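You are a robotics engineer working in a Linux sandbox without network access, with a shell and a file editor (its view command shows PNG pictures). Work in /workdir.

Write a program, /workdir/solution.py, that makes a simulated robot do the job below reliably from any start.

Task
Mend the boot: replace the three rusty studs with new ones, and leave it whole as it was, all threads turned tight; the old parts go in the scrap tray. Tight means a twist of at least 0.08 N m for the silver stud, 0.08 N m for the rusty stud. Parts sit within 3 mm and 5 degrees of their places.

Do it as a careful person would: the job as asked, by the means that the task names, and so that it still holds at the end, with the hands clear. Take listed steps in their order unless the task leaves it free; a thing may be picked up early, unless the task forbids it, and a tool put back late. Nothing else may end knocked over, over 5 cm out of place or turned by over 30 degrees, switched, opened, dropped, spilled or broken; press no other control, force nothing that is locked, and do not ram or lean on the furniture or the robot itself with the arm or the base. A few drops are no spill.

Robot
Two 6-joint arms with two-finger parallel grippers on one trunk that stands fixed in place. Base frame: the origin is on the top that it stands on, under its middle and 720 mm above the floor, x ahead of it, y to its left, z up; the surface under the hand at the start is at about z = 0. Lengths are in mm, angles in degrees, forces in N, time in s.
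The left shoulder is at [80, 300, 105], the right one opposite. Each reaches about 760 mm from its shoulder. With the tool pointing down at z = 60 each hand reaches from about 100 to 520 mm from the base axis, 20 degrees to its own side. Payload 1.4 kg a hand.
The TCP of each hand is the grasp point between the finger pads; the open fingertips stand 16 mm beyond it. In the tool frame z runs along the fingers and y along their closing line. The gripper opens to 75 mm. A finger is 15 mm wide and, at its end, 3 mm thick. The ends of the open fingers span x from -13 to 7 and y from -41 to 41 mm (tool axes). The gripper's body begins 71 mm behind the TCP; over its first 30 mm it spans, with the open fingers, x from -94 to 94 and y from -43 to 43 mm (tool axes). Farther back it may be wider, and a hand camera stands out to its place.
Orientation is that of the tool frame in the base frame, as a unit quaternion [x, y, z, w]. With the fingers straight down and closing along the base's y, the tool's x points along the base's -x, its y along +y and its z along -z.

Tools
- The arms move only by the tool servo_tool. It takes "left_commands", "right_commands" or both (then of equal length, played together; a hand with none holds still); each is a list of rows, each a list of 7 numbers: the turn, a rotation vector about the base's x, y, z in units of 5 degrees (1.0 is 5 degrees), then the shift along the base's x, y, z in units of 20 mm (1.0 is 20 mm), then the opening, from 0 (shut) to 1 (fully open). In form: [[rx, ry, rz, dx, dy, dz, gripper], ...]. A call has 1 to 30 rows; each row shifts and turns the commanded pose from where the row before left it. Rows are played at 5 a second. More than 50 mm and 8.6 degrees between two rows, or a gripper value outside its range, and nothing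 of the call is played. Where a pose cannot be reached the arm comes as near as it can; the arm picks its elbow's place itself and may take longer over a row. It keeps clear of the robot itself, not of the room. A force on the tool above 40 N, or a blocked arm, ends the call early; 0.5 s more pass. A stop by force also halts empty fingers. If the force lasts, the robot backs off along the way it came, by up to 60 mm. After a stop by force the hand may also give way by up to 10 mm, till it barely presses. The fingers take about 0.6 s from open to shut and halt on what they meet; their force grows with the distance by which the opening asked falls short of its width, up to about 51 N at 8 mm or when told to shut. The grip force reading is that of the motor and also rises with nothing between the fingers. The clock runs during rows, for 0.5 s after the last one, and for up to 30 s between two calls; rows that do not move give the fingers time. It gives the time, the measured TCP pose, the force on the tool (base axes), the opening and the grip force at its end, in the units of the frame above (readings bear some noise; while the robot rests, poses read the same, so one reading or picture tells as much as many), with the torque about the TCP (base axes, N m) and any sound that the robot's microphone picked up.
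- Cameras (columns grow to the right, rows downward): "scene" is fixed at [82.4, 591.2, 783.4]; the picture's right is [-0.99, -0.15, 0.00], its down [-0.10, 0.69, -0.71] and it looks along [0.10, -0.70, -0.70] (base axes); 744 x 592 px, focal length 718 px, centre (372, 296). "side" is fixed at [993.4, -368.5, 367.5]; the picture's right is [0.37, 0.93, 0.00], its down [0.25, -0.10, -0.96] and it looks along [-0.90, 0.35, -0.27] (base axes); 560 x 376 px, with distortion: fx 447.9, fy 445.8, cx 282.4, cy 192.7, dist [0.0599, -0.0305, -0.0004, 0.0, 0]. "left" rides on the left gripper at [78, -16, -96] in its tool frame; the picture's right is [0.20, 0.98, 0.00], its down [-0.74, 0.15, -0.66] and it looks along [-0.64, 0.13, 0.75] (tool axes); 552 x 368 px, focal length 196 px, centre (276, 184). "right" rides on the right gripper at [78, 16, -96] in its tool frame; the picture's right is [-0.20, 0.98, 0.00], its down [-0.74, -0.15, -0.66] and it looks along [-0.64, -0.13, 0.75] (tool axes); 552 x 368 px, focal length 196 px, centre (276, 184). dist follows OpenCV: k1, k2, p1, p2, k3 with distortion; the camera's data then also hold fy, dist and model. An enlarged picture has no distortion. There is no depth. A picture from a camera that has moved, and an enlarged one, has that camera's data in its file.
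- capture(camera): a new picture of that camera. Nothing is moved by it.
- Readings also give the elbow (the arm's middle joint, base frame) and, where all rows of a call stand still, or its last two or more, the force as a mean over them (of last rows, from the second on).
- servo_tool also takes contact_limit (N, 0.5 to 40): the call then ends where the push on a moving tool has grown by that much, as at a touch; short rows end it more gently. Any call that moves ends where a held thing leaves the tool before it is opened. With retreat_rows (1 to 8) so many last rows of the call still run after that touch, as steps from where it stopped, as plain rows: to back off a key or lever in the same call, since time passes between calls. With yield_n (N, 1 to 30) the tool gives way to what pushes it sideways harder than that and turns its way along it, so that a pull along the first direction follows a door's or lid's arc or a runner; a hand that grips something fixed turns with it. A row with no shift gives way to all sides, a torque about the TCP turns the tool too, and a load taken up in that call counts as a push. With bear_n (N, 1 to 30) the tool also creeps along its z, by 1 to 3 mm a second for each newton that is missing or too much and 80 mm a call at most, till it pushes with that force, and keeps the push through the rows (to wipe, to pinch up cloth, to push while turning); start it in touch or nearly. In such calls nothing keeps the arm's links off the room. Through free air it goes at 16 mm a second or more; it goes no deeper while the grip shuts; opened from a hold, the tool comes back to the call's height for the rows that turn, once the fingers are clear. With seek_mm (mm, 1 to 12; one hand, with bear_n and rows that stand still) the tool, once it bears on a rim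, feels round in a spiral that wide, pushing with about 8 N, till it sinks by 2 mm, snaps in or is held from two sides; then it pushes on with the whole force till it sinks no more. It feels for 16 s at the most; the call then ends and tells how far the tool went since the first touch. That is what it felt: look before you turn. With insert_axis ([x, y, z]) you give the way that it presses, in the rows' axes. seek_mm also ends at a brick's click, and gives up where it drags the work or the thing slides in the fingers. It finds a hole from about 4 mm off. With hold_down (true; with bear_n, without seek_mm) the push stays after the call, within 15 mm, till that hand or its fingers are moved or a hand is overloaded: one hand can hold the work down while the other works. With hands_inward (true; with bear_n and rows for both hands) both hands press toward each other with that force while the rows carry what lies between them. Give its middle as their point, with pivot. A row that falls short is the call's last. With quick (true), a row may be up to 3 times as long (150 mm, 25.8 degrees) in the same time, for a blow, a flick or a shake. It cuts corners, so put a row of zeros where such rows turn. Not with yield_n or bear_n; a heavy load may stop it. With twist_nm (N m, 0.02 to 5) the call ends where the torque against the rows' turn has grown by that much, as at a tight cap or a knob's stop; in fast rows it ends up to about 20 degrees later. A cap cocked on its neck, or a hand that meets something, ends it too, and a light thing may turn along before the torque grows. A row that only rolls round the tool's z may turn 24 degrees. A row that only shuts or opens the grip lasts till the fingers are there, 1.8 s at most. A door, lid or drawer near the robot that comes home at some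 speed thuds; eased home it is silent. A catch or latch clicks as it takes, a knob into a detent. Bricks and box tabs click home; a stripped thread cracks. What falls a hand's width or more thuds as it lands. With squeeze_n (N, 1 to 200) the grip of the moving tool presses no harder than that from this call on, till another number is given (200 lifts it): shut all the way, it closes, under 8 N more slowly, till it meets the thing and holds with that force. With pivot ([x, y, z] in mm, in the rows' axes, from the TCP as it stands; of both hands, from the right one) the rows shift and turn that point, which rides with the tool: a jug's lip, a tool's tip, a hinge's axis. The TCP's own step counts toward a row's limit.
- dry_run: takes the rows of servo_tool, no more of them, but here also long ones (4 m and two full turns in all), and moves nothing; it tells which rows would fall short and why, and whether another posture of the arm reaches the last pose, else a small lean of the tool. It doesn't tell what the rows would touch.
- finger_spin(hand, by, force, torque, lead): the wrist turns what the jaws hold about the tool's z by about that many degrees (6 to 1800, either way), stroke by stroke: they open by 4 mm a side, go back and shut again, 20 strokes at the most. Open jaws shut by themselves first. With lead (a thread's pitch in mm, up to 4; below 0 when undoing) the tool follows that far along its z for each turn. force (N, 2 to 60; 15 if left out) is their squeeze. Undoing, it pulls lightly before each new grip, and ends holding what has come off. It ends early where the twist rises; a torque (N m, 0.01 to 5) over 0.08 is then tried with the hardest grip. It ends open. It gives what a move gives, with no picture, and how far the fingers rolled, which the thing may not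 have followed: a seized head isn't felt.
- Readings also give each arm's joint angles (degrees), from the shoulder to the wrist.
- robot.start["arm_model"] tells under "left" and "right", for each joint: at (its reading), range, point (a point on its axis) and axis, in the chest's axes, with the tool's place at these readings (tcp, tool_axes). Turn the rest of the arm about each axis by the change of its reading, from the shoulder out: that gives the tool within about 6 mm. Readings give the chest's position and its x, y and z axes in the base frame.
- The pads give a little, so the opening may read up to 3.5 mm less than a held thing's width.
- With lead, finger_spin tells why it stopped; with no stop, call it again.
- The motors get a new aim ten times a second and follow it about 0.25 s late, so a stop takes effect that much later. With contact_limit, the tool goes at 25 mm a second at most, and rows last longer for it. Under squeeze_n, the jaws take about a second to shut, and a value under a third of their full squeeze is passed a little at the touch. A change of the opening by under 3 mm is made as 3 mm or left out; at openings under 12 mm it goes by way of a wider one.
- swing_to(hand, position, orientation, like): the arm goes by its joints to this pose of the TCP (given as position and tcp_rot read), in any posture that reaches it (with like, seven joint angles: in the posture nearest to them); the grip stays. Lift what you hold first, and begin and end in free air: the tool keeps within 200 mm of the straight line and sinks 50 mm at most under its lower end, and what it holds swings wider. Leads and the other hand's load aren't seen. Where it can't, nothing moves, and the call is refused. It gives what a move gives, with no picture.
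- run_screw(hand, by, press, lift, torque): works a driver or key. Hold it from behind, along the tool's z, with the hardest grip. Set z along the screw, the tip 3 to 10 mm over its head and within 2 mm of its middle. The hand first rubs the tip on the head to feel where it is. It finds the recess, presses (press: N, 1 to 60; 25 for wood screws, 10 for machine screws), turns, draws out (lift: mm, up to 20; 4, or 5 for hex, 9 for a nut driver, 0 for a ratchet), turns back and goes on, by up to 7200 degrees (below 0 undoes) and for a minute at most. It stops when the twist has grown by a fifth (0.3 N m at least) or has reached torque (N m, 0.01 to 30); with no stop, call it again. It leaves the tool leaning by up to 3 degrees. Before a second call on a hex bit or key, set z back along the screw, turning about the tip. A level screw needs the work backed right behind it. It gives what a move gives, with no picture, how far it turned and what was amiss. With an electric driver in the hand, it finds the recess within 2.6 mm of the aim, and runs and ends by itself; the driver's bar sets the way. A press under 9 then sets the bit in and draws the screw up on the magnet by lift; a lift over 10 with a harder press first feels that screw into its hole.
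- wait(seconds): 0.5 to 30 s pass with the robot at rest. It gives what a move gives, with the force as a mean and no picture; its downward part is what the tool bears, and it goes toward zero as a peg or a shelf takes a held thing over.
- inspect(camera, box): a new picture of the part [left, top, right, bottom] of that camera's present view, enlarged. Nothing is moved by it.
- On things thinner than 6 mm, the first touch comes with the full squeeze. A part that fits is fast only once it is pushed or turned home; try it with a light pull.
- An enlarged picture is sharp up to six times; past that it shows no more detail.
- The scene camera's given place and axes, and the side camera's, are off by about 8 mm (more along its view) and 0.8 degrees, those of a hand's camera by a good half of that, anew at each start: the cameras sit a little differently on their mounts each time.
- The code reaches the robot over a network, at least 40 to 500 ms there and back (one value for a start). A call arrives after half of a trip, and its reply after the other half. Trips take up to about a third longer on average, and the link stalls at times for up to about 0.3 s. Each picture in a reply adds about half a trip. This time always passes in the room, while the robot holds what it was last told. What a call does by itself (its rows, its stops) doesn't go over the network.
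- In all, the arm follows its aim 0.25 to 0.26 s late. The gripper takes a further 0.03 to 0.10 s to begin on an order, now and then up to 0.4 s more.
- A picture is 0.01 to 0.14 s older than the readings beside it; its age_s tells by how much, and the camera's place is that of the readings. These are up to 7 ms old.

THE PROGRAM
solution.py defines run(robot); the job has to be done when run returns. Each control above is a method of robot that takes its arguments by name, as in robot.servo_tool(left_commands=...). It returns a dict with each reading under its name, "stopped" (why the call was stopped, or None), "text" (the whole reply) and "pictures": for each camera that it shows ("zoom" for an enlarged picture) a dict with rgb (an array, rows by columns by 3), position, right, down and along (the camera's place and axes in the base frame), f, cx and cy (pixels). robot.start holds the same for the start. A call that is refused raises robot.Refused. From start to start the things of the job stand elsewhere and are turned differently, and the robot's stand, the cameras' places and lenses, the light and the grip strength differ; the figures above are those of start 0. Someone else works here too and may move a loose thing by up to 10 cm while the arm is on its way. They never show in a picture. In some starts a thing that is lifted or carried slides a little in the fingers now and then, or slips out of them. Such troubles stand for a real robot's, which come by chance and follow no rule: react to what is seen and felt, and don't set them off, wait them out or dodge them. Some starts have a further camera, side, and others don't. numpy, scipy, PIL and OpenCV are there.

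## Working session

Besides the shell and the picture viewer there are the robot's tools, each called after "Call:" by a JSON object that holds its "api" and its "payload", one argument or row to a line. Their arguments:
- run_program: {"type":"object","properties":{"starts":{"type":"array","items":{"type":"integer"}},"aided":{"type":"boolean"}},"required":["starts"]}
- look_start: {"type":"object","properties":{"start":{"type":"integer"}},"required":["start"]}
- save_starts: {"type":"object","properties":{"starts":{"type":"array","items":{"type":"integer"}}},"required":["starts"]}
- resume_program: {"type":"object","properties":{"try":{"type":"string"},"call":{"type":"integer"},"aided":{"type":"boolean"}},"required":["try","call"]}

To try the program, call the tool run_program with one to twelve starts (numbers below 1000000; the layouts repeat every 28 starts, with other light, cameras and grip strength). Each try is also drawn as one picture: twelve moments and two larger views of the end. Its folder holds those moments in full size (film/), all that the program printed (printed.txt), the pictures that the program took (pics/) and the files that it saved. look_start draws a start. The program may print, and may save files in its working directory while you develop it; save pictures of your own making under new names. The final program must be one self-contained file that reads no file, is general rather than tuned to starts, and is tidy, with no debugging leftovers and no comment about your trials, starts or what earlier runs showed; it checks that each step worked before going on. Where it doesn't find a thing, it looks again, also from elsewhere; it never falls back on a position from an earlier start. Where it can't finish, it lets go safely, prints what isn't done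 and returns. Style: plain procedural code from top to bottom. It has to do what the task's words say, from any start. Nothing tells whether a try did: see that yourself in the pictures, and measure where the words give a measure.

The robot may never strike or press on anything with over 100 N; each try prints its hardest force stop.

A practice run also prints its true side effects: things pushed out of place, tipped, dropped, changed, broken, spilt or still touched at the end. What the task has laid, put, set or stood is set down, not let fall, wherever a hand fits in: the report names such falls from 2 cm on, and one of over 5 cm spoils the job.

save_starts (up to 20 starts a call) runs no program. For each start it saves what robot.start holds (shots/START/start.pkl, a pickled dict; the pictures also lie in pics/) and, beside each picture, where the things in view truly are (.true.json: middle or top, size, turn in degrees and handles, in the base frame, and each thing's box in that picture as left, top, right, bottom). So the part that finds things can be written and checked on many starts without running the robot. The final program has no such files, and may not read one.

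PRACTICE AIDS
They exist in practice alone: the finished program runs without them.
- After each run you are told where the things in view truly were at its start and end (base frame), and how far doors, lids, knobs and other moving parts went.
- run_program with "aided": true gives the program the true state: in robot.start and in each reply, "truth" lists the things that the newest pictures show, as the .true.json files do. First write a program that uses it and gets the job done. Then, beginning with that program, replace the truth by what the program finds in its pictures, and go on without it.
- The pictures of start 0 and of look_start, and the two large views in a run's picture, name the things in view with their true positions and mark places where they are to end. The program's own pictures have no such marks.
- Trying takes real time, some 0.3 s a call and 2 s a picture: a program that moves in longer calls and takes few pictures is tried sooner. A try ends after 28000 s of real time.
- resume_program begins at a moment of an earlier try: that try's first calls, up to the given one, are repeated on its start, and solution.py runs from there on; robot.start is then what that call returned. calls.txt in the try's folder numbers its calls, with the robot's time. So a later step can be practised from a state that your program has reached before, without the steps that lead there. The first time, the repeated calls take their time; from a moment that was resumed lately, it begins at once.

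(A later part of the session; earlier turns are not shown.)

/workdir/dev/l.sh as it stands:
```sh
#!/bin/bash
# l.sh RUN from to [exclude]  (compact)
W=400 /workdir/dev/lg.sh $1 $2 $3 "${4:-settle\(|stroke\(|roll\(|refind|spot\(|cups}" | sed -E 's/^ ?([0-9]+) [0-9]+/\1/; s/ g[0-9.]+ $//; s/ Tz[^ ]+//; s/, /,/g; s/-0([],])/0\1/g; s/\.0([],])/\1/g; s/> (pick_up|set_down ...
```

```bash
cd /workdir; cat src/d_sight.py; W=190 dev/l.sh 028_start109 495 640 "^zzzz" | head -170
```

```text
# ---------------------------------------------------------------- the hand cameras


def tints(rgb):
    """How much redder than green, and how much greener than blue, colours are."""
    red, green, blue = np.moveaxis(np.log(np.asarray(rgb, np.float32) + 8), -1, 0)
    return red - green, green - blue


def shoot(camera, box=None):
    """A whole or enlarged picture, freed of the colour cast that the camera showed at the start."""
    if box is None:
        data = call('capture', camera=camera)['pictures'][camera]
    else:
        data = call('inspect', camera=camera, box=[int(round(side)) for side in box])['pictures']['zoom']
    red, yellow = np.clip(np.median(tints(STATE['robot'].start['pictures'][camera]['rgb']), axis=(1, 2)), -0.15, 0.15)
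    return dict(rgb=np.clip(data['rgb'] * np.exp([-red, 0, yellow]) + 0.5, 0, 255).astype(np.uint8),
                f=data['f'], centre=np.array([data['cx'], data['cy']]), eye=np.array(data['position']),
                axes=np.column_stack([data['right'], data['down'], data['along']]), hidden=np.zeros(data['rgb'].shape[:2], np.uint8))


def zoom_box(hand, point, zoom):
    """The part of a hand's view that shows a point (tool axes) enlarged."""
    camera = ARM[hand]['camera']
    half = camera['size'] / 2 / zoom
    middle = np.clip(project(camera, point), half, camera['size'] - half)
    return np.r_[middle - half, middle + half]


def calibrate_camera(hand):
    """Finds the hand camera's true place on the gripper from the open fingers. Tells whether they showed clearly."""
    p, R = read_pose(hand)
    whole = STATE['robot'].start['pictures'][hand]
    camera = ARM[hand]['camera'] = dict(f=whole['f'], centre=np.array([whole['cx'], whole['cy']]), size=np.array(whole['rgb'].shape[1::-1]))
    edges = finger_edges(reading(hand, 'grip_width'))
    picture = shoot(hand, np.r_[camera['centre'] - [90, 79], camera['centre'] + [94, 44]])
    step = max(0.5, 156 / picture['f'])
    shifts = grid(picture['axes'].T, [17, 17, 28], [step, step, 2.5])
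    shift, _ = best_shift(picture, placed(edges[::2], p, R), shifts, 1.2)
    p, R, quality, _ = fit([picture], lambda eye: edges, p + shift, R, [5, 3, 2, 2], (12, 12, 12, 0.4, 0.4, 0.4), (p, R))
    camera.update(eye=(picture['eye'] - p) @ R, axes=R.T @ picture['axes'])
    return quality > 0.65


def put_camera(hand, picture):
    """Sets a hand's picture at the place where that hand is believed to be."""
    p, R = tool(hand)
    camera = ARM[hand]['camera']
    picture.update(eye=p + R @ camera['eye'], axes=R @ camera['axes'])
    return p, R


def hiding(picture, solids):
    """The picture with convex solids masked."""
    mask = np.zeros_like(picture['hidden'])
    for solid in solids:
        if ((solid - picture['eye']) @ picture['axes'][:, 2]).min() > 5:
            cv2.fillConvexPoly(mask, cv2.convexHull(np.round(project(picture, solid)).astype(np.int32)), 1)
    return dict(picture, hidden=picture['hidden'] | cv2.dilate(mask, np.ones((3, 3))))


def look(hand, at=None, zoom=3.0):
    """A picture from a hand, whole or enlarged about the point at, with the hand itself masked."""
    p, R = tool(hand)
    picture = shoot(hand, None if at is None else zoom_box(hand, (at - p) @ R, zoom))
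    put_camera(hand, picture)
    solids = hand_solids(reading(hand, 'grip_width'))
    if at is None and hand == 'right' and STATE['held']:
        solids.append(STATE['held'][0] + 17 * BALL)
    return hiding(picture, [solid @ R.T + p for solid in solids])


def is_rust(rgb):
    red, yellow = tints(rgb)
    return (red > 0.37) & (yellow > 0.2)


def is_green(rgb):
    red, yellow = tints(rgb)
    return (red < -0.18) & (yellow > 0.1)


def is_tan(rgb):
    """The colour of wood and of brass."""
    red, yellow = tints(rgb)
    return (red > 0.1) & (red < 0.4) & (yellow > 0.18)


def share_of(picture, colour, p, radius):
    """How much of what a picture shows round a point has a colour."""
    points = p + grid(picture['axes'].T[:2], [radius, radius], [radius / 4] * 2)
    pixels = project(picture, points[in_view(picture, points)]).astype(int)
    return colour(picture['rgb'][pixels[:, 1], pixels[:, 0]]).sum() / max(1, len(pixels))


def patches(picture, colour, spread):
    found = cv2.morphologyEx(colour(cv2.blur(picture['rgb'], (3, 3))).astype(np.uint8), cv2.MORPH_OPEN, np.ones((3, 3)))
    return cv2.dilate(found, np.ones((2 * spread + 1, 2 * spread + 1)))


def showing(thing, picture):
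    """The picture with everything masked that can't be part of a thing, by its colour."""
    hidden = picture['hidden'].copy()
    if thing['colour']:
        hidden |= 1 - patches(picture, thing['colour'], 9)
    if thing is BOARD:
        hidden |= patches(picture, TRAY['colour'], 4)
    return dict(picture, hidden=hidden)


# ---------------------------------------------------------------- keeping track of things and of the arms' errors

BOOT = dict(name='boot', model=boot_model, height=SOLE_HEIGHT, colour=None, slots=np.arange(24, 27))
BOARD = dict(name='board', model=board_model, height=BOARD_HEIGHT, colour=is_tan, turns=range(-32, 33, 4))
TRAY = dict(name='scrap tray', model=tray_model, height=BOARD_HEIGHT + 4 + TRAY_DEPTH, colour=is_green, turns=range(-88, 89, 4))
FIRST_SPREAD = np.diag(np.r_[([1.5] * 6 + [5] * 3 + [1] * 3) * 2, 25, 25, 2] ** 2)
LOOSELY = (15, 15, 15, 3, 3, 5)     # how far a fit may take the boot from its believed pose


def learn(hand, p, R, information):
    """Shares the difference between the boot's believed and seen pose between it and the arm's errors (a Kalman step)."""
    arm, q = ARM[hand], joints(hand)
    moved = np.abs(q - arm['sighted at']).max()
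    strayed = max(0.0, np.linalg.norm((p - BOOT['p'])[:2]) - 12)
    own, spread = np.r_[arm['slots'], BOOT['slots']], STATE['spread']
    spread[own, own] += np.r_[[0] * 6, [0.5 + 0.01 * moved] * 3, [0.25 + 0.005 * moved] * 3, [0.5 + strayed] * 2, 0.25 + strayed / 3] ** 2
    lever = np.eye(6)
    lever[:3, 3:] = np.radians(np.cross(np.eye(3), BOOT['p'] - tool(hand, q)[0])).T
    H = np.zeros((6, len(spread)))
    H[:, own] = np.c_[-lever @ np.c_[forward(hand, q)[2], np.eye(6)], np.eye(6)[:, [0, 1, 5]]]
    spread = STATE['spread'] = np.linalg.inv(np.linalg.inv(spread) + H.T @ information @ H)
    step = spread @ H.T @ information @ np.r_[p - BOOT['p'], rotvec(R @ BOOT['R'].T)]
    arm['sighted at'] = q
    for other in ARM.values():
        offsets, shift, twist = np.split(step[other['slots']], [6, 9])
        other.update(offsets=other['offsets'] + offsets, shift=other['shift'] + shift, twist=rot(twist) @ other['twist'])
    x, y, yaw = step[BOOT['slots']]
    BOOT.update(p=BOOT['p'] + [x, y, 0], R=spin(yaw) @ BOOT['R'])


def refind(picture):
    """Fits the boot to a picture, searching ever more widely round its believed pose."""
    p, R = BOOT['p'], BOOT['R']
    edges = visible(picture, boot_model, p, R)
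    if len(edges) < 50:
        return p, R, 0.0, None
    fits = [fit([picture], boot_model, p, R, [8, 6, 4, 3, 2, 2], LOOSELY)]
    if fits[-1][2] < 0.6:
        shift, _ = best_shift(picture, edges[::3], grid(np.eye(3), [24, 24, 18], [2, 2, 3]), 2.5)
        fits.append(fit([picture], boot_model, p + shift, R, [12, 10, 8, 6, 4, 3, 2, 2], LOOSELY))
    if fits[-1][2] < 0.6 and picture['eye'][2] > SOLE_HEIGHT + 60:
        turns = [spin(yaw) @ R for yaw in range(-44, 45, 4)]
        p, R, _ = locate(picture, boot_model, p, turns, 130, 2.5, (20, 20, 10, 2, 2, 10), (-14, 0, 14), 2)
        if len(visible(picture, boot_model, p, R)) > 0.6 * len(edges):
            fits.append(fit([picture], boot_model, p, R, [4, 3, 2, 2], LOOSELY))
    return max(fits, key=lambda result: result[2])


def sight(hand, picture, close_up=None):
    """Corrects the believed poses of a hand and of the boot by a picture, and perhaps an enlarged one. Tells whether the boot is in it."""
    p, R, quality, information = refind(picture)
    if quality < 0.48 or R[2, 2] < 0.99:
        return False
    if close_up:
        p, R, _, information = fit([picture, close_up], boot_model, p, R, [8, 5, 3, 2, 2], LOOSELY)
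    for _ in range(2):
        p_old, R_old = tool(hand)
        learn(hand, p, R, information)
        p_new, R_new = put_camera(hand, picture)
        p, R = p_new + R_new @ R_old.T @ (p - p_old), R_new @ R_old.T @ R
        if np.linalg.norm(p_new - p_old) < 2:
            break
    return True


def spot(thing, picture):
    """Sets the board's or the tray's pose from a picture, if enough of it shows there."""
    picture = showing(thing, picture)
    turns = [spin(yaw) @ thing['R'] for yaw in thing['turns']]
    p, R, quality = locate(picture, thing['model'], thing['p'], turns, 140, 2.5, (20, 20, 4, 1.5, 1.5, 10), (-8, 0, 8), 2)
    if quality < (0.36 if np.linalg.norm(p - thing['p']) < 25 else 0.5):
        return False
    p = on_level(picture, project(picture, p), thing['height'] + np.clip(p[2] - thing['height'], -8, 6))
    thing.update(p=np.r_[p[:2], thing['height']], R=spin(heading(R[:, 0])))
    return True


def spot_cups(picture):
    """Notes a cup that a picture shows near the board or near the right hand."""
    for middle in (BOARD['p'], tool('right')[0]):
        p, _, quality = locate(picture, cup_model, np.r_[middle[:2], CUP_HEIGHT], [np.eye(3)], 260, 2.5, (20, 20, 6, 2, 2, 1), (-14, -7, 0, 7, 14))
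        if quality > 0.55:
            STATE['cups'] = [cup for cup in STATE['cups'] if np.linalg.norm(cup - p) > 2 * CUP_RADIUS] + [p]
495 refind q0.78 d [1.9,0.1,0.8] [0.4,0,0.1]
496 move([197.4,-93.5,144.7],<y-264 z[-0.1,0.8,-0.6]>) -> r [197.4,-92.4,142] <y-264 z[-0.1,0.79,-0.6]> F[1,0.6,1.1] w18.4
497 measure_held() = pic ([2.5,0.1,10.4],<y-0 z[-0.82,0.04,-0.56]>) world ([196.3,-85.7,133.7],<y-267 z[-0.01,0.04,1]>)TRUE silver [193,-80,135] yaw-174.0 tilt1 z[123,148] 
498 refind q0.63 d [-0.4,0,0.3] [0,-0.1,0]
499 move([197.2,-93.6,137.4],<y-264 z[-0.11,0.82,-0.56]>) -> r [196.9,-94,138.1] <y-264 z[-0.1,0.82,-0.57]> F[0.6,0.3,0.7] w18.4
500 measure_held() = pic ([1.9,0.1,11.2],<y-23 z[-0.82,0.01,-0.56]>) world ([195.7,-85.9,130.3],<y-228 z[0.02,0,1]>)TRUE silver [193,-81,132] yaw-174.0 tilt2 z[120,145] 
501 refind q0.58 d [-0.3,-0.1,-0.3] [0.2,0.2,0.2]
504 settle(right,[196.1,-86.6,116.5],<y-264 z[-0.11,0.82,-0.56]>,[10.5,0,17.1],1.00,3) -> r [196.5,-94.4,135.7] <y-264 z[-0.11,0.82,-0.56]> F[-0.6,-0.2,0.5] w18.4
505 move([197.5,-94.7,129.8],<y-264 z[-0.11,0.82,-0.56]>) -> r [197.5,-94.3,132.3] <y-264 z[-0.11,0.82,-0.56]> F[1.2,0.6,3.5] w18.4
506 move([197.1,-90.7,129.8],<y-264 z[-0.11,0.82,-0.56]>) -> r [196,-93.3,132.6] <y-265 z[-0.1,0.82,-0.57]> F[1,-5.5,4] w18.4
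507 move([198.1,-99.6,129.8],<y-264 z[-0.11,0.82,-0.56]>) -> r [197.7,-95.1,131.9] <y-263 z[-0.11,0.83,-0.55]> F[-1.4,4.1,-0.8] w18.1
508 move([197,-89.7,129.8],<y-264 z[-0.11,0.82,-0.56]>) -> r [195.8,-91.3,132.1] <y-264 z[-0.1,0.82,-0.56]> F[0.2,-1.9,1] w17.3
509 move([196.8,-93.2,130.5],<y-264 z[-0.11,0.82,-0.56]>) -> r [196.9,-92,132] <y-264 z[-0.11,0.82,-0.56]> F[-1.7,1.4,-0.2] w16.3
510 measure_held() ([1.9,0.1,11.2],<y-23 z[-0.82,0.01,-0.56]>) world ([195.7,-83.9,124.2],<y-228 z[0.03,0,1]>)TRUE silver [193,-83,126] yaw157.0 tilt0 z[114,138] 
511 refind q0.60 d [-0.5,0.2,-0.5] [-0.2,0.1,0.4]
512 move([197.5,-94.4,138.3],<y-264 z[-0.11,0.82,-0.56]>) -> r [197.4,-92.3,132.7] <y-264 z[-0.11,0.82,-0.56]> F[-3,4.9,-5.1] w16.3
513 measure_held() ([1.9,0.1,11.2],<y-23 z[-0.82,0.01,-0.56]>) world ([196.2,-84.2,124.9],<y-227 z[0.03,0,1]>)TRUE silver [193,-83,126] yaw157.0 tilt0 z[114,138] 
513 PRINT put_in: the stud in the fingers is not seen clearly
513 > put_in(3)
513 plan_standing(3) = <y16 z[0.79,0.23,-0.57]> 
513 > stand_in_hole(3)
514 STOP stopped in row 4 (right hand): the held thing left the tool; the commanded pose is now the measured one
514 PRINT put_in: stopped in row 4 (right hand): the held thing left the tool; the commanded pose is now the measured one
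515 > put_in(3)
515 > find_loose()
516 go_over([200,-300,181],<y0 z[0,0,-1]>) -> r [201.9,-300,186.3] <y-1 z[0.2,0,-0.98]> F[-0.1,1.3,0.9] w31.0
517 spot(board,pic) = True [331.4,-461.7,8] 
517 spot(scrap tray,pic) = True [383.1,-467.6,30] 
517 cups ([307.3,-677.4,97.7])
518 lying_stud = {p=[421.1,-260.2,9.2] R=<y-176 z[-0.92,0.16,0.37]> q0.26 high=-0.40 rFalse} TRUE none cpu2
519 lying_stud = {p=[210.3,-414,9.8] R=<y-149 z[-0.86,-0.51,0.01]> q0.49 high=1.25 rFalse} TRUE silver [207,-410,9] yaw-58.0 tilt90 z[0,17] 
520 go_over([194.3,-401.9,181],<y-37 z[0,0,-1]>) -> r [192.7,-401.6,181.4] <y-38 z[0.09,-0.06,-0.99]> F[0.3,2.2,-2.8] w31.0
521 spot(board,pic) = True [332.7,-463.8,8] 
521 spot(scrap tray,pic) = True [385.3,-468.6,30] 
522 lying_stud = {p=[211.2,-415.9,9] R=<y-150 z[-0.86,-0.51,0.01]> q0.50 high=0.50 rFalse} TRUE silver [207,-410,9] yaw-58.0 tilt90 z[0,17] 
522 < find_loose = {p=[211.2,-415.9,9] R=<y-150 z[-0.86,-0.51,0.01]> q0.50 high=0.50 rFalse drift=[0,0,0.5]} 
522 > pick_up
522 plan_grip = ([207.8,-416.6,20.9],<y0 z[0.21,0,-0.98]>,35) 
524 go_over([207.8,-416.6,60.9],<y0 z[0.21,0,-0.98]>) -> r [204.3,-417.9,61.4] <y-0 z[0.2,0.01,-0.98]> F[-0.4,-1.1,1.7] w35.0
525 lying_stud = {p=[207.6,-413.4,8.6] R=<y-150 z[-0.87,-0.49,0.06]> q0.58 high=-0.15 rFalse} TRUE silver [207,-410,9] yaw-58.0 tilt90 z[0,17] 
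525 plan_grip = ([204.2,-414.1,20.2],<y-0 z[0.21,0,-0.98]>,35) 
526 move([204.2,-414.1,40.2],<y-0 z[0.21,0,-0.98]>) -> r [203.6,-413.5,40.3] <y-1 z[0.21,0,-0.98]> F[-0.2,-0.7,0.6] w35.0
527 lying_stud = {p=[206.8,-414,8.6] R=<y-151 z[-0.87,-0.49,0.04]> q0.56 high=-0.12 rFalse} TRUE silver [207,-410,9] yaw-58.0 tilt90 z[0,17] 
527 plan_grip = ([203.4,-414.6,20.3],<y-1 z[0.21,0,-0.98]>,35) 
529 move([203.4,-414.6,34.3],<y-1 z[0.21,0,-0.98]>) -> r [203.8,-414,33.9] <y-1 z[0.21,0,-0.98]> F[0.6,-0.3,2.5] w35.0
529 settle(right,[206.1,-414.7,21.6],<y-1 z[0.21,0,-0.98]>,[0,0,13],1.30,3) -> r [203.8,-414,33.9] <y-1 z[0.21,0,-0.98]> F[0.6,-0.3,2.5] w35.0
530 move([203.4,-414.6,20.3],<y-1 z[0.21,0,-0.98]>) -> r [203.7,-414.9,21.4] <y-1 z[0.21,0,-0.98]> F[0.4,0.4,1.2] w35.0
531 shut(right,25) = 20.50 -> r [203.3,-415,20.2] <y-1 z[0.21,0,-0.98]> F[0.7,0.4,1.8] w20.5
532 move([203.3,-415,44.2],<y-1 z[0.21,0,-0.98]>) -> r [205.3,-415.6,46.2] <y-1 z[0.22,-0.01,-0.98]> F[-0.1,-0.4,-1.3] w20.5
533 measure_held() = pic ([1.1,0.7,11.5],<y-212 z[0.83,-0.54,-0.14]>) world ([206.7,-415,34.8],<y-148 z[-0.84,-0.53,-0.04]>)TRUE silver [207,-412,35] yaw-59.0 tilt91 z[26,43] 
533 plan_standing(3) 
533 > lay_down()
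534 go_over([197.9,-324.3,181],<y-10 z[0,0,-1]>) -> r [197.5,-324.5,181.8] <y-10 z[0.17,-0.03,-0.98]> F[1.1,-1.9,1.4] w20.5
535 spot(board,pic) = True [332,-461.3,8] 
535 spot(scrap tray,pic) = True [383.8,-466.2,30] 
535 cups ([308.4,-675.5,99.2])
536 measure_held() = pic ([1.2,0.8,11.2],<y-213 z[0.83,-0.55,-0.13]>) world ([198.4,-323.9,170.6],<y-157 z[-0.92,-0.4,-0.01]>)TRUE silver [195,-321,170] yaw-68.0 tilt89 z[161,179] 
536 plan_laying(list14,([409.2,-259.2,13],[223.2,-358.2,13])) = ([259.7,-401.2,37.9],<y-12 z[0.08,0.03,-1]>) 
537 go_over([259.7,-401.2,72.9],<y-12 z[0.08,0.03,-1]>) -> r [260.5,-402,74.4] <y-12 z[0.07,0.03,-1]> F[0.8,-0.9,1.9] w20.5
537 > set_down
538 move([259.7,-401.2,45.9],<y-12 z[0.08,0.03,-1]>) -> r [258.9,-400.8,45.8] <y-12 z[0.07,0.03,-1]> F[0,-0.2,1.9] w20.5
539 move([259.7,-401.2,40.9],<y-12 z[0.08,0.03,-1]>) -> r [259.3,-401.1,40.2] <y-12 z[0.07,0.04,-1]> F[-0.3,0.3,0.6] w20.5
540 move([259.7,-401.2,37.4],<y-12 z[0.08,0.03,-1]>) -> r [259.2,-400.7,38] <y-12 z[0.07,0.03,-1]> F[0.9,0.2,4.5] w20.4
541 move([259.7,-401.2,33.9],<y-12 z[0.08,0.03,-1]>) -> r [259,-399.9,37.1] <y-12 z[0.07,0.04,-1]> F[2.5,-0.2,7.7] w20.4
542 move([259,-399.9,36.1],<y-12 z[0.08,0.03,-1]>) -> r [258.5,-399.8,37.4] <y-12 z[0.08,0.03,-1]> F[1.8,-0.8,-0.1] w20.4
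544 move([258.5,-399.5,63.2],<y-12 z[0.08,0.03,-1]>) -> r [257.3,-398.4,62.4] <y-12 z[0.08,0.03,-1]> F[0.1,0.2,-1.2] w31.4
544 < set_down = ([258.3,-398.5,26.2],<y-159 z[-0.93,-0.36,0.05]>) 
545 lying_stud = {p=[259.2,-398.4,26.1] R=<y-162 z[-0.95,-0.32,-0.03]> q0.60 high=-0.56 rFalse} TRUE silver [259,-395,27] yaw-72.0 tilt90 z[18,35] 
545 < lay_down = {p=[259.2,-398.4,26.1] R=<y-162 z[-0.95,-0.32,-0.03]> rFalse laid=True q0.60 high=-0.56 drift=[0,0,-0.6]} 
545 > pick_up
545 plan_grip = ([250,-401.5,34],<y-162 z[0.68,0.23,-0.69]>,31.00) 
547 go_over([250,-401.5,74],<y-162 z[0.68,0.23,-0.69]>) -> r [249.7,-402.6,73.8] <y-161 z[0.68,0.23,-0.69]> F[0.2,-1,1.3] w31.4
548 lying_stud = {p=[261.1,-399.2,27.1] R=<y-163 z[-0.95,-0.3,-0.04]> q0.54 high=0.46 rFalse} TRUE silver [259,-395,27] yaw-72.0 tilt90 z[18,35] 
548 plan_grip = ([251.9,-402.1,35.1],<y-163 z[0.69,0.21,-0.69]>,31.00) 
549 move([251.9,-402.1,55.1],<y-163 z[0.69,0.21,-0.69]>) -> r [252.1,-401.9,54.1] <y-163 z[0.69,0.22,-0.69]> F[0,0.6,-0.1] w31.4
550 lying_stud = {p=[260.4,-399,30.6] R=<y-163 z[-0.95,-0.3,-0.09]> q0.60 high=3.75 rFalse} TRUE silver [259,-395,27] yaw-72.0 tilt90 z[18,35] 
550 plan_grip = ([251.2,-401.9,38.6],<y-163 z[0.69,0.21,-0.69]>,31.00) 
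552 move([251.2,-401.9,52],<y-163 z[0.69,0.21,-0.69]>) -> r [251.6,-403.3,52.3] <y-163 z[0.69,0.21,-0.69]> F[1,-0.1,0.7] w31.4
553 settle(right,[260.1,-399.1,43],<y-163 z[0.69,0.21,-0.69]>,[0,0,13],1.30,3) -> r [251.2,-402.4,53] <y-163 z[0.69,0.21,-0.69]> F[2.4,1.8,-1] w31.4
554 move([251.2,-401.9,38],<y-163 z[0.69,0.21,-0.69]>) -> r [251.6,-402.3,38.4] <y-163 z[0.69,0.22,-0.69]> F[0.2,-0.7,1.7] w31.4
555 shut(right,25) = 18.40 -> r [251.5,-402,37.6] <y-163 z[0.69,0.22,-0.69]> F[0.2,0.4,0.1] w18.4
556 move([251.5,-402,61.6],<y-163 z[0.69,0.21,-0.69]>) -> r [253.1,-404.1,63.4] <y-163 z[0.69,0.21,-0.69]> F[0.9,0.4,-0.8] w18.4
557 measure_held() = pic ([-0.7,0.1,12.8],<y0 z[-0.72,0,-0.69]>) world ([261.4,-401.6,54],<y-163 z[-0.95,-0.3,-0.05]>)TRUE silver [260,-398,53] yaw-72.0 tilt90 z[44,61] 
557 plan_standing(3) = <y56 z[0.4,0.6,-0.69]> 
557 > stand_in_hole(3)
558 go_over([185.3,-103.3,181],<y58 z[0,0,-1]>) -> r [184.8,-104.1,183.2] <y57 z[0.03,0.05,-1]> F[-0.2,-1.2,-1.6] w18.4
559 refind q0.77 d [-1.3,-12.7,0] [-0.5,-0.4,-4.6]
560 measure_held() = pic ([-0.9,0.1,12.9],<y-0 z[-0.72,0,-0.69]>) world ([188.6,-96.4,170],<y59 z[0.34,0.58,0.74]>)TRUE silver [184,-98,171] yaw149.0 tilt41 z[156,186] 
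560 plan_standing(3) = <y-232 z[-0.44,0.57,-0.69]> 
561 go_over([201.1,-101.9,160.8],<y-232 z[-0.44,0.57,-0.69]>) -> r [198.2,-104.2,159.1] <y-232 z[-0.45,0.56,-0.7]> F[-2.4,0,-0.5] w18.4
562 measure_held() = pic ([-0.9,0.1,12.9],<y0 z[-0.72,0,-0.69]>) world ([192,-96.5,150.7],<y-232 z[0.01,0.02,1]>)TRUE silver [186,-97,151] yaw-142.0 tilt1 z[139,164] 
563 refind q0.73 d [-0.3,-1.4,1.2] [0.5,0.2,-0.3]
564 move([201,-102.4,144.8],<y-232 z[-0.44,0.57,-0.69]>) -> r [198.7,-102.2,155.3] <y-233 z[-0.44,0.59,-0.68]> F[0.9,-1.7,6.4] w18.4
565 measure_held() = pic ([-0.9,0.1,12.7],<y0 z[-0.73,0,-0.68]>) world ([192.7,-94.2,147.3],<y-233 z[-0.01,-0.02,1]>)TRUE silver [187,-97,151] yaw-143.0 tilt2 z[138,164] 
566 refind q0.72 d [-0.3,0.7,-1.7] [-0.1,0.2,0.1]
567 move([200.9,-102,137.5],<y-233 z[-0.45,0.58,-0.68]>) -> r [194.8,-96.8,152.4] <y-234 z[-0.46,0.62,-0.63]> F[-0.8,-1.6,10.9] w18.7
568 measure_held() = pic ([-2,0.1,9.9],<y1 z[-1,-0.02,0.05]>) world ([189.5,-89.7,147.7],<y-235 z[-0.39,0.55,0.74]>)TRUE silver [182,-89,148] yaw-145.0 tilt41 z[133,163] 
569 refind q0.68 d [2.6,-2.6,0.5] [-0.3,-1,-0.4]
572 settle(right,[195.4,-95.2,116.5],<y-233 z[-0.45,0.58,-0.68]>,[8.5,0.3,9.3],1.00,3) -> r [190.6,-89.3,134.9] <y-233 z[-0.48,0.62,-0.62]> F[-3.6,1,2.4] w16.3
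573 move([196.2,-95.8,124.1],<y-233 z[-0.45,0.58,-0.68]>) -> r [190,-87.3,131.1] <y-233 z[-0.47,0.62,-0.63]> F[0,1.1,5.9] w16.4
574 move([193.8,-92.6,124.1],<y-233 z[-0.45,0.58,-0.68]>) -> r [188.7,-85.9,129.7] <y-233 z[-0.46,0.61,-0.64]> F[-1.3,1.3,5.5] w16.3
575 move([199.2,-99.8,124.1],<y-233 z[-0.45,0.58,-0.68]>) -> r [189.1,-86.2,128.5] <y-232 z[-0.49,0.61,-0.62]> F[-6.3,6.1,2.8] w16.4
576 move([193.2,-91.8,124.1],<y-233 z[-0.45,0.58,-0.68]>) -> r [187.4,-84.6,128.4] <y-232 z[-0.47,0.61,-0.64]> F[0.4,0.8,5] w16.4
577 move([188.3,-85.4,126.9],<y-233 z[-0.45,0.58,-0.68]>) -> r [185.7,-82.2,127.2] <y-232 z[-0.46,0.59,-0.66]> F[-1,-1,1] w16.3
578 measure_held() ([-2,0.1,9.9],<y1 z[-1,-0.02,0.05]>) world ([180.3,-75.4,122.2],<y-234 z[-0.41,0.57,0.71]>)TRUE silver [175,-78,127] yaw-132.0 tilt110 z[111,143] 
579 refind q0.71 d [-2.3,2.4,-0.2] [0.3,0.9,0.4]
580 move([195.5,-95,132.6],<y-233 z[-0.45,0.58,-0.68]>) -> r [188.7,-87.1,129] <y-231 z[-0.48,0.59,-0.65]> F[-4.1,3.6,1.2] w16.3
581 measure_held() = pic ([-1.8,0,10.1],<y30 z[-0.55,-0.03,0.84]>) world ([183.1,-80.3,123.8],<y-238 z[-0.6,0.79,-0.13]>)TRUE silver [176,-79,129] yaw-132.0 tilt108 z[114,145] 
582 refind q0.70 d [0.9,-1.6,-0.9] [-0.3,0.1,-0.3]
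582 PRINT put_in: the stud has turned in the fingers
582 > put_in(3)
582 plan_standing(3) 
582 > lay_down()
583 go_over([197.9,-324.3,181],<y-10 z[0,0,-1]>) -> r [198.9,-330.1,180.6] <y-11 z[0.15,-0.05,-0.99]> F[1.4,0.4,1.1] w16.3
584 spot(board,pic) = True [337.5,-449.3,8] 
584 spot(scrap tray,pic) = True [373.8,-457.6,30] 
584 cups ([323,-667.6,96.7])
585 measure_held() = pic ([-7.3,0,7.3],<y24 z[-0.58,0.02,0.82]>) world ([207.1,-331.8,174.6],<y-32 z[0.69,-0.12,-0.72]>)TRUE silver [201,-333,172] yaw106.0 tilt148 z[155,189] 
585 plan_laying(list15,([406.9,-245.6,13],[306.4,-623.6,13])) = ([263.3,-397.9,38.6],<y-266 z[0,0,-1]>) cpu2
586 go_over([263.3,-397.9,73.6],<y-266 z[0,0,-1]>) -> r [260.9,-404.4,72.4] <y-266 z[-0.01,-0.02,-1]> F[-0.7,0.9,0.7] w16.3
586 > set_down
587 move([263.3,-397.9,46.6],<y-266 z[0,0,-1]>) -> r [262.4,-399.3,44.8] <y-266 z[-0.01,0,-1]> F[0.1,0.1,0.3] w16.3
588 move([263.3,-397.9,41.6],<y-266 z[0,0,-1]>) -> r [264.5,-398.1,41.3] <y-266 z[0,0,-1]> F[1.1,0,0.6] w16.3
589 move([263.3,-397.9,38.1],<y-266 z[0,0,-1]>) -> r [264.2,-398.5,39] <y-266 z[0,0,-1]> F[-0.5,-1.1,3.7] w16.3
590 move([263.3,-397.9,34.6],<y-266 z[0,0,-1]>) -> r [264.2,-398.2,38.7] <y-266 z[0,0,-1]> F[-0.1,-0.2,7.8] w16.3
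591 move([264.2,-398.2,37.7],<y-266 z[0,0,-1]>) -> r [264.2,-398.5,39] <y-266 z[0,0,-1]> F[-0.9,-0.1,3.3] w16.3
593 move([264.1,-398.3,63.7],<y-265 z[-0.01,0,-1]>) -> r [265.6,-399.2,63.2] <y-266 z[0,0,-1]> F[1,0.5,-0.8] w27.3
593 < set_down = ([263.7,-391.2,31.6],<y70 z[-0.06,0.57,-0.82]>) 
594 lying_stud = {p=[270.1,-408.2,26.5] R=<y-262 z[-0.14,0.99,0.01]> q0.54 high=-0.04 rFalse} TRUE silver [270,-407,27] yaw-173.0 tilt90 z[18,35] 
594 < lay_down = {p=[270.1,-408.2,26.5] R=<y-262 z[-0.14,0.99,0.01]> rFalse laid=True q0.54 high=-0.04 drift=[0,0,0]} 
594 > pick_up
594 plan_grip = ([268.9,-400.1,36],<y-262 z[0.08,-0.59,-0.8]>,31.00) 
596 go_over([268.9,-400.1,76],<y-262 z[0.08,-0.59,-0.8]>) -> r [267.9,-398.3,75] <y-262 z[0.08,-0.59,-0.81]> F[-0.3,-0.8,1.8] w31.4
597 lying_stud = {p=[269.9,-407.4,27.7] R=<y-261 z[-0.16,0.99,0.05]> q0.50 high=0.98 rFalse} TRUE silver [270,-407,27] yaw-173.0 tilt90 z[18,35] 
597 plan_grip = ([268.6,-399.2,37.1],<y-261 z[0.1,-0.59,-0.8]>,31.00) 
598 move([268.6,-399.2,57.1],<y-261 z[0.1,-0.59,-0.8]>) -> r [268,-398.7,56] <y-261 z[0.09,-0.58,-0.81]> F[0.4,0.4,1.6] w31.4
599 lying_stud = {p=[269.2,-408.1,27.5] R=<y-260 z[-0.18,0.98,0.01]> q0.58 high=0.98 rFalse} TRUE silver [270,-407,27] yaw-173.0 tilt90 z[18,35] 
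599 plan_grip = ([267.6,-399.1,36.2],<y-260 z[0.12,-0.66,-0.74]>,31.00) 
601 move([267.6,-399.1,50.2],<y-260 z[0.12,-0.66,-0.74]>) -> r [266.3,-398.1,49.4] <y-260 z[0.12,-0.66,-0.75]> F[-0.1,-0.6,0.6] w31.4
602 settle(right,[269.1,-407.7,40.5],<y-260 z[0.12,-0.66,-0.74]>,[0,0,13],1.30,3) -> r [267.4,-398.8,49.6] <y-260 z[0.12,-0.66,-0.75]> F[-1.8,0.2,-0.2] w31.4
603 move([267.6,-399.1,36.2],<y-260 z[0.12,-0.66,-0.74]>) -> r [267.9,-399.1,36.4] <y-259 z[0.12,-0.66,-0.74]> F[-0.4,0.1,1.5] w31.4
604 shut(right,25) = 18.50 -> r [268.7,-399.4,36.4] <y-259 z[0.12,-0.66,-0.74]> F[0.1,1.3,2.2] w18.5
605 move([268.7,-399.4,60.4],<y-260 z[0.12,-0.66,-0.74]>) -> r [270.1,-400.7,60.5] <y-260 z[0.12,-0.66,-0.74]> F[0.2,0.4,-1.5] w18.5
606 measure_held() = pic ([1.9,0.1,11.9],<y-0 z[-0.77,-0.03,-0.64]>) world ([271.8,-410,53],<y-262 z[-0.15,0.99,-0.04]>)TRUE silver [274,-408,51] yaw-172.0 tilt89 z[42,60] 
606 plan_standing(3) = <y56 z[0.45,0.62,-0.64]> 
606 > stand_in_hole(3)
608 reset right [0.2,0.5,-1.3,0.8,-0.7,0.3] -> [0.2,0.1,-0.1,0.1,0.1,0.2] moved [0.6,-0.2,-0.1] 
608 go_over([183.9,-111.9,181],<y57 z[0,0,-1]>) -> r [184.4,-112,180] <y57 z[0.03,0.04,-1]> F[0,-0.3,0.1] w18.5
609 refind q0.79 d [-0.6,3.2,1.3] [0.3,-0.4,0.2]
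610 measure_held() = pic ([1.9,0.1,11.9],<y-1 z[-0.77,-0.03,-0.64]>) world ([183.9,-115.8,166.8],<y57 z[0.43,0.6,0.68]>)TRUE silver [179,-116,168] yaw147.0 tilt44 z[153,183] 
610 plan_standing(3) = <y56 z[0.44,0.62,-0.64]> 
611 go_over([189.8,-101.5,161.6],<y56 z[0.44,0.62,-0.64]>) -> r [188.6,-102.9,161.7] <y56 z[0.44,0.62,-0.65]> F[1.7,-0.1,0.9] w18.5
612 measure_held() = pic ([1.8,0.1,12.1],<y-2 z[-0.76,-0.01,-0.65]>) world ([193.2,-96.3,152.4],<y59 z[-0.02,0.01,1]>)TRUE silver [187,-99,153] yaw149.0 tilt3 z[140,166] 
613 refind q0.76 d [1,1.3,1.4] [0.4,0.3,-0.1]
614 move([190,-101.7,145.8],<y56 z[0.43,0.63,-0.65]>) -> r [194.5,-95.8,153.8] <y56 z[0.44,0.64,-0.63]> F[0,0,1.2] w18.4
615 measure_held() = pic ([1.8,0,11.4],<y-3 z[-0.79,0.01,-0.61]>) world ([198.9,-89.3,145.2],<y60 z[0,0.03,1]>)TRUE silver [194,-90,148] yaw150.0 tilt1 z[135,161] 
616 refind q0.74 d [0.3,-0.9,-1.1] [-0.4,-0.2,0]
617 move([190,-101.9,137.9],<y56 z[0.44,0.66,-0.61]>) -> r [194.3,-96.2,150.4] <y56 z[0.46,0.69,-0.56]> F[-0.2,0,4.9] w18.4
618 measure_held() = pic ([1.8,0.1,11.4],<y-3 z[-0.8,0.01,-0.6]>) world ([198.9,-89.1,142.5],<y60 z[-0.03,-0.05,1]>)TRUE silver [194,-90,145] yaw150.0 tilt3 z[132,158] 
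619 refind q0.66 d [0.1,-0.6,-0.6] [-0.1,0,-0.1]
622 settle(right,[194.3,-95.5,116.5],<y56 z[0.44,0.66,-0.61]>,[10.2,0,17.8],1.00,3) -> r [194.8,-94.7,147.5] <y56 z[0.46,0.69,-0.56]> F[-0.5,0.7,6.5] w18.1
623 move([190.1,-102.2,130.4],<y56 z[0.44,0.66,-0.61]>) -> r [195.2,-92.2,143.4] <y56 z[0.46,0.7,-0.55]> F[1.1,0.8,5.9] w16.3
624 move([192.3,-98.9,130.4],<y56 z[0.44,0.66,-0.61]>) -> r [196.5,-89,137.5] <y57 z[0.44,0.69,-0.57]> F[1.3,1.7,2.8] w16.3
625 move([187.3,-106.3,130.4],<y56 z[0.44,0.66,-0.61]>) -> r [195.8,-91.1,140.9] <y56 z[0.46,0.71,-0.53]> F[5.2,8.2,1.1] w16.2
626 move([192.9,-98,130.4],<y56 z[0.44,0.66,-0.61]>) -> r [197,-89.5,137] <y57 z[0.45,0.69,-0.57]> F[1.1,1.2,0.2] w16.2
627 move([196.4,-90.3,137.4],<y56 z[0.44,0.66,-0.61]>) -> r [198.8,-87.1,133.4] <y56 z[0.44,0.67,-0.6]> F[1,-0.3,-0.3] w16.2
628 measure_held() = pic ([7.8,-0.1,5.7],<y-14 z[-0.81,-0.02,-0.59]>) world ([198.7,-87.2,123.7],<y80 z[0.03,-0.01,1]>)TRUE silver [202,-80,125] yaw170.0 tilt31 z[108,142] 
629 refind q0.65 d [-0.9,-0.1,0.7] [0.3,-0.3,-0.2]
630 move([194.6,-95.4,140.2],<y56 z[0.44,0.66,-0.61]>) -> r [198.9,-89.1,136.4] <y56 z[0.44,0.67,-0.6]> F[4.8,7.9,-3.9] w16.2
631 measure_held() ([7.8,-0.1,5.7],<y-14 z[-0.81,-0.02,-0.59]>) world ([198.8,-89.1,126.8],<y80 z[0.03,-0.01,1]>)TRUE silver [200,-81,128] yaw170.0 tilt31 z[111,145] 
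```

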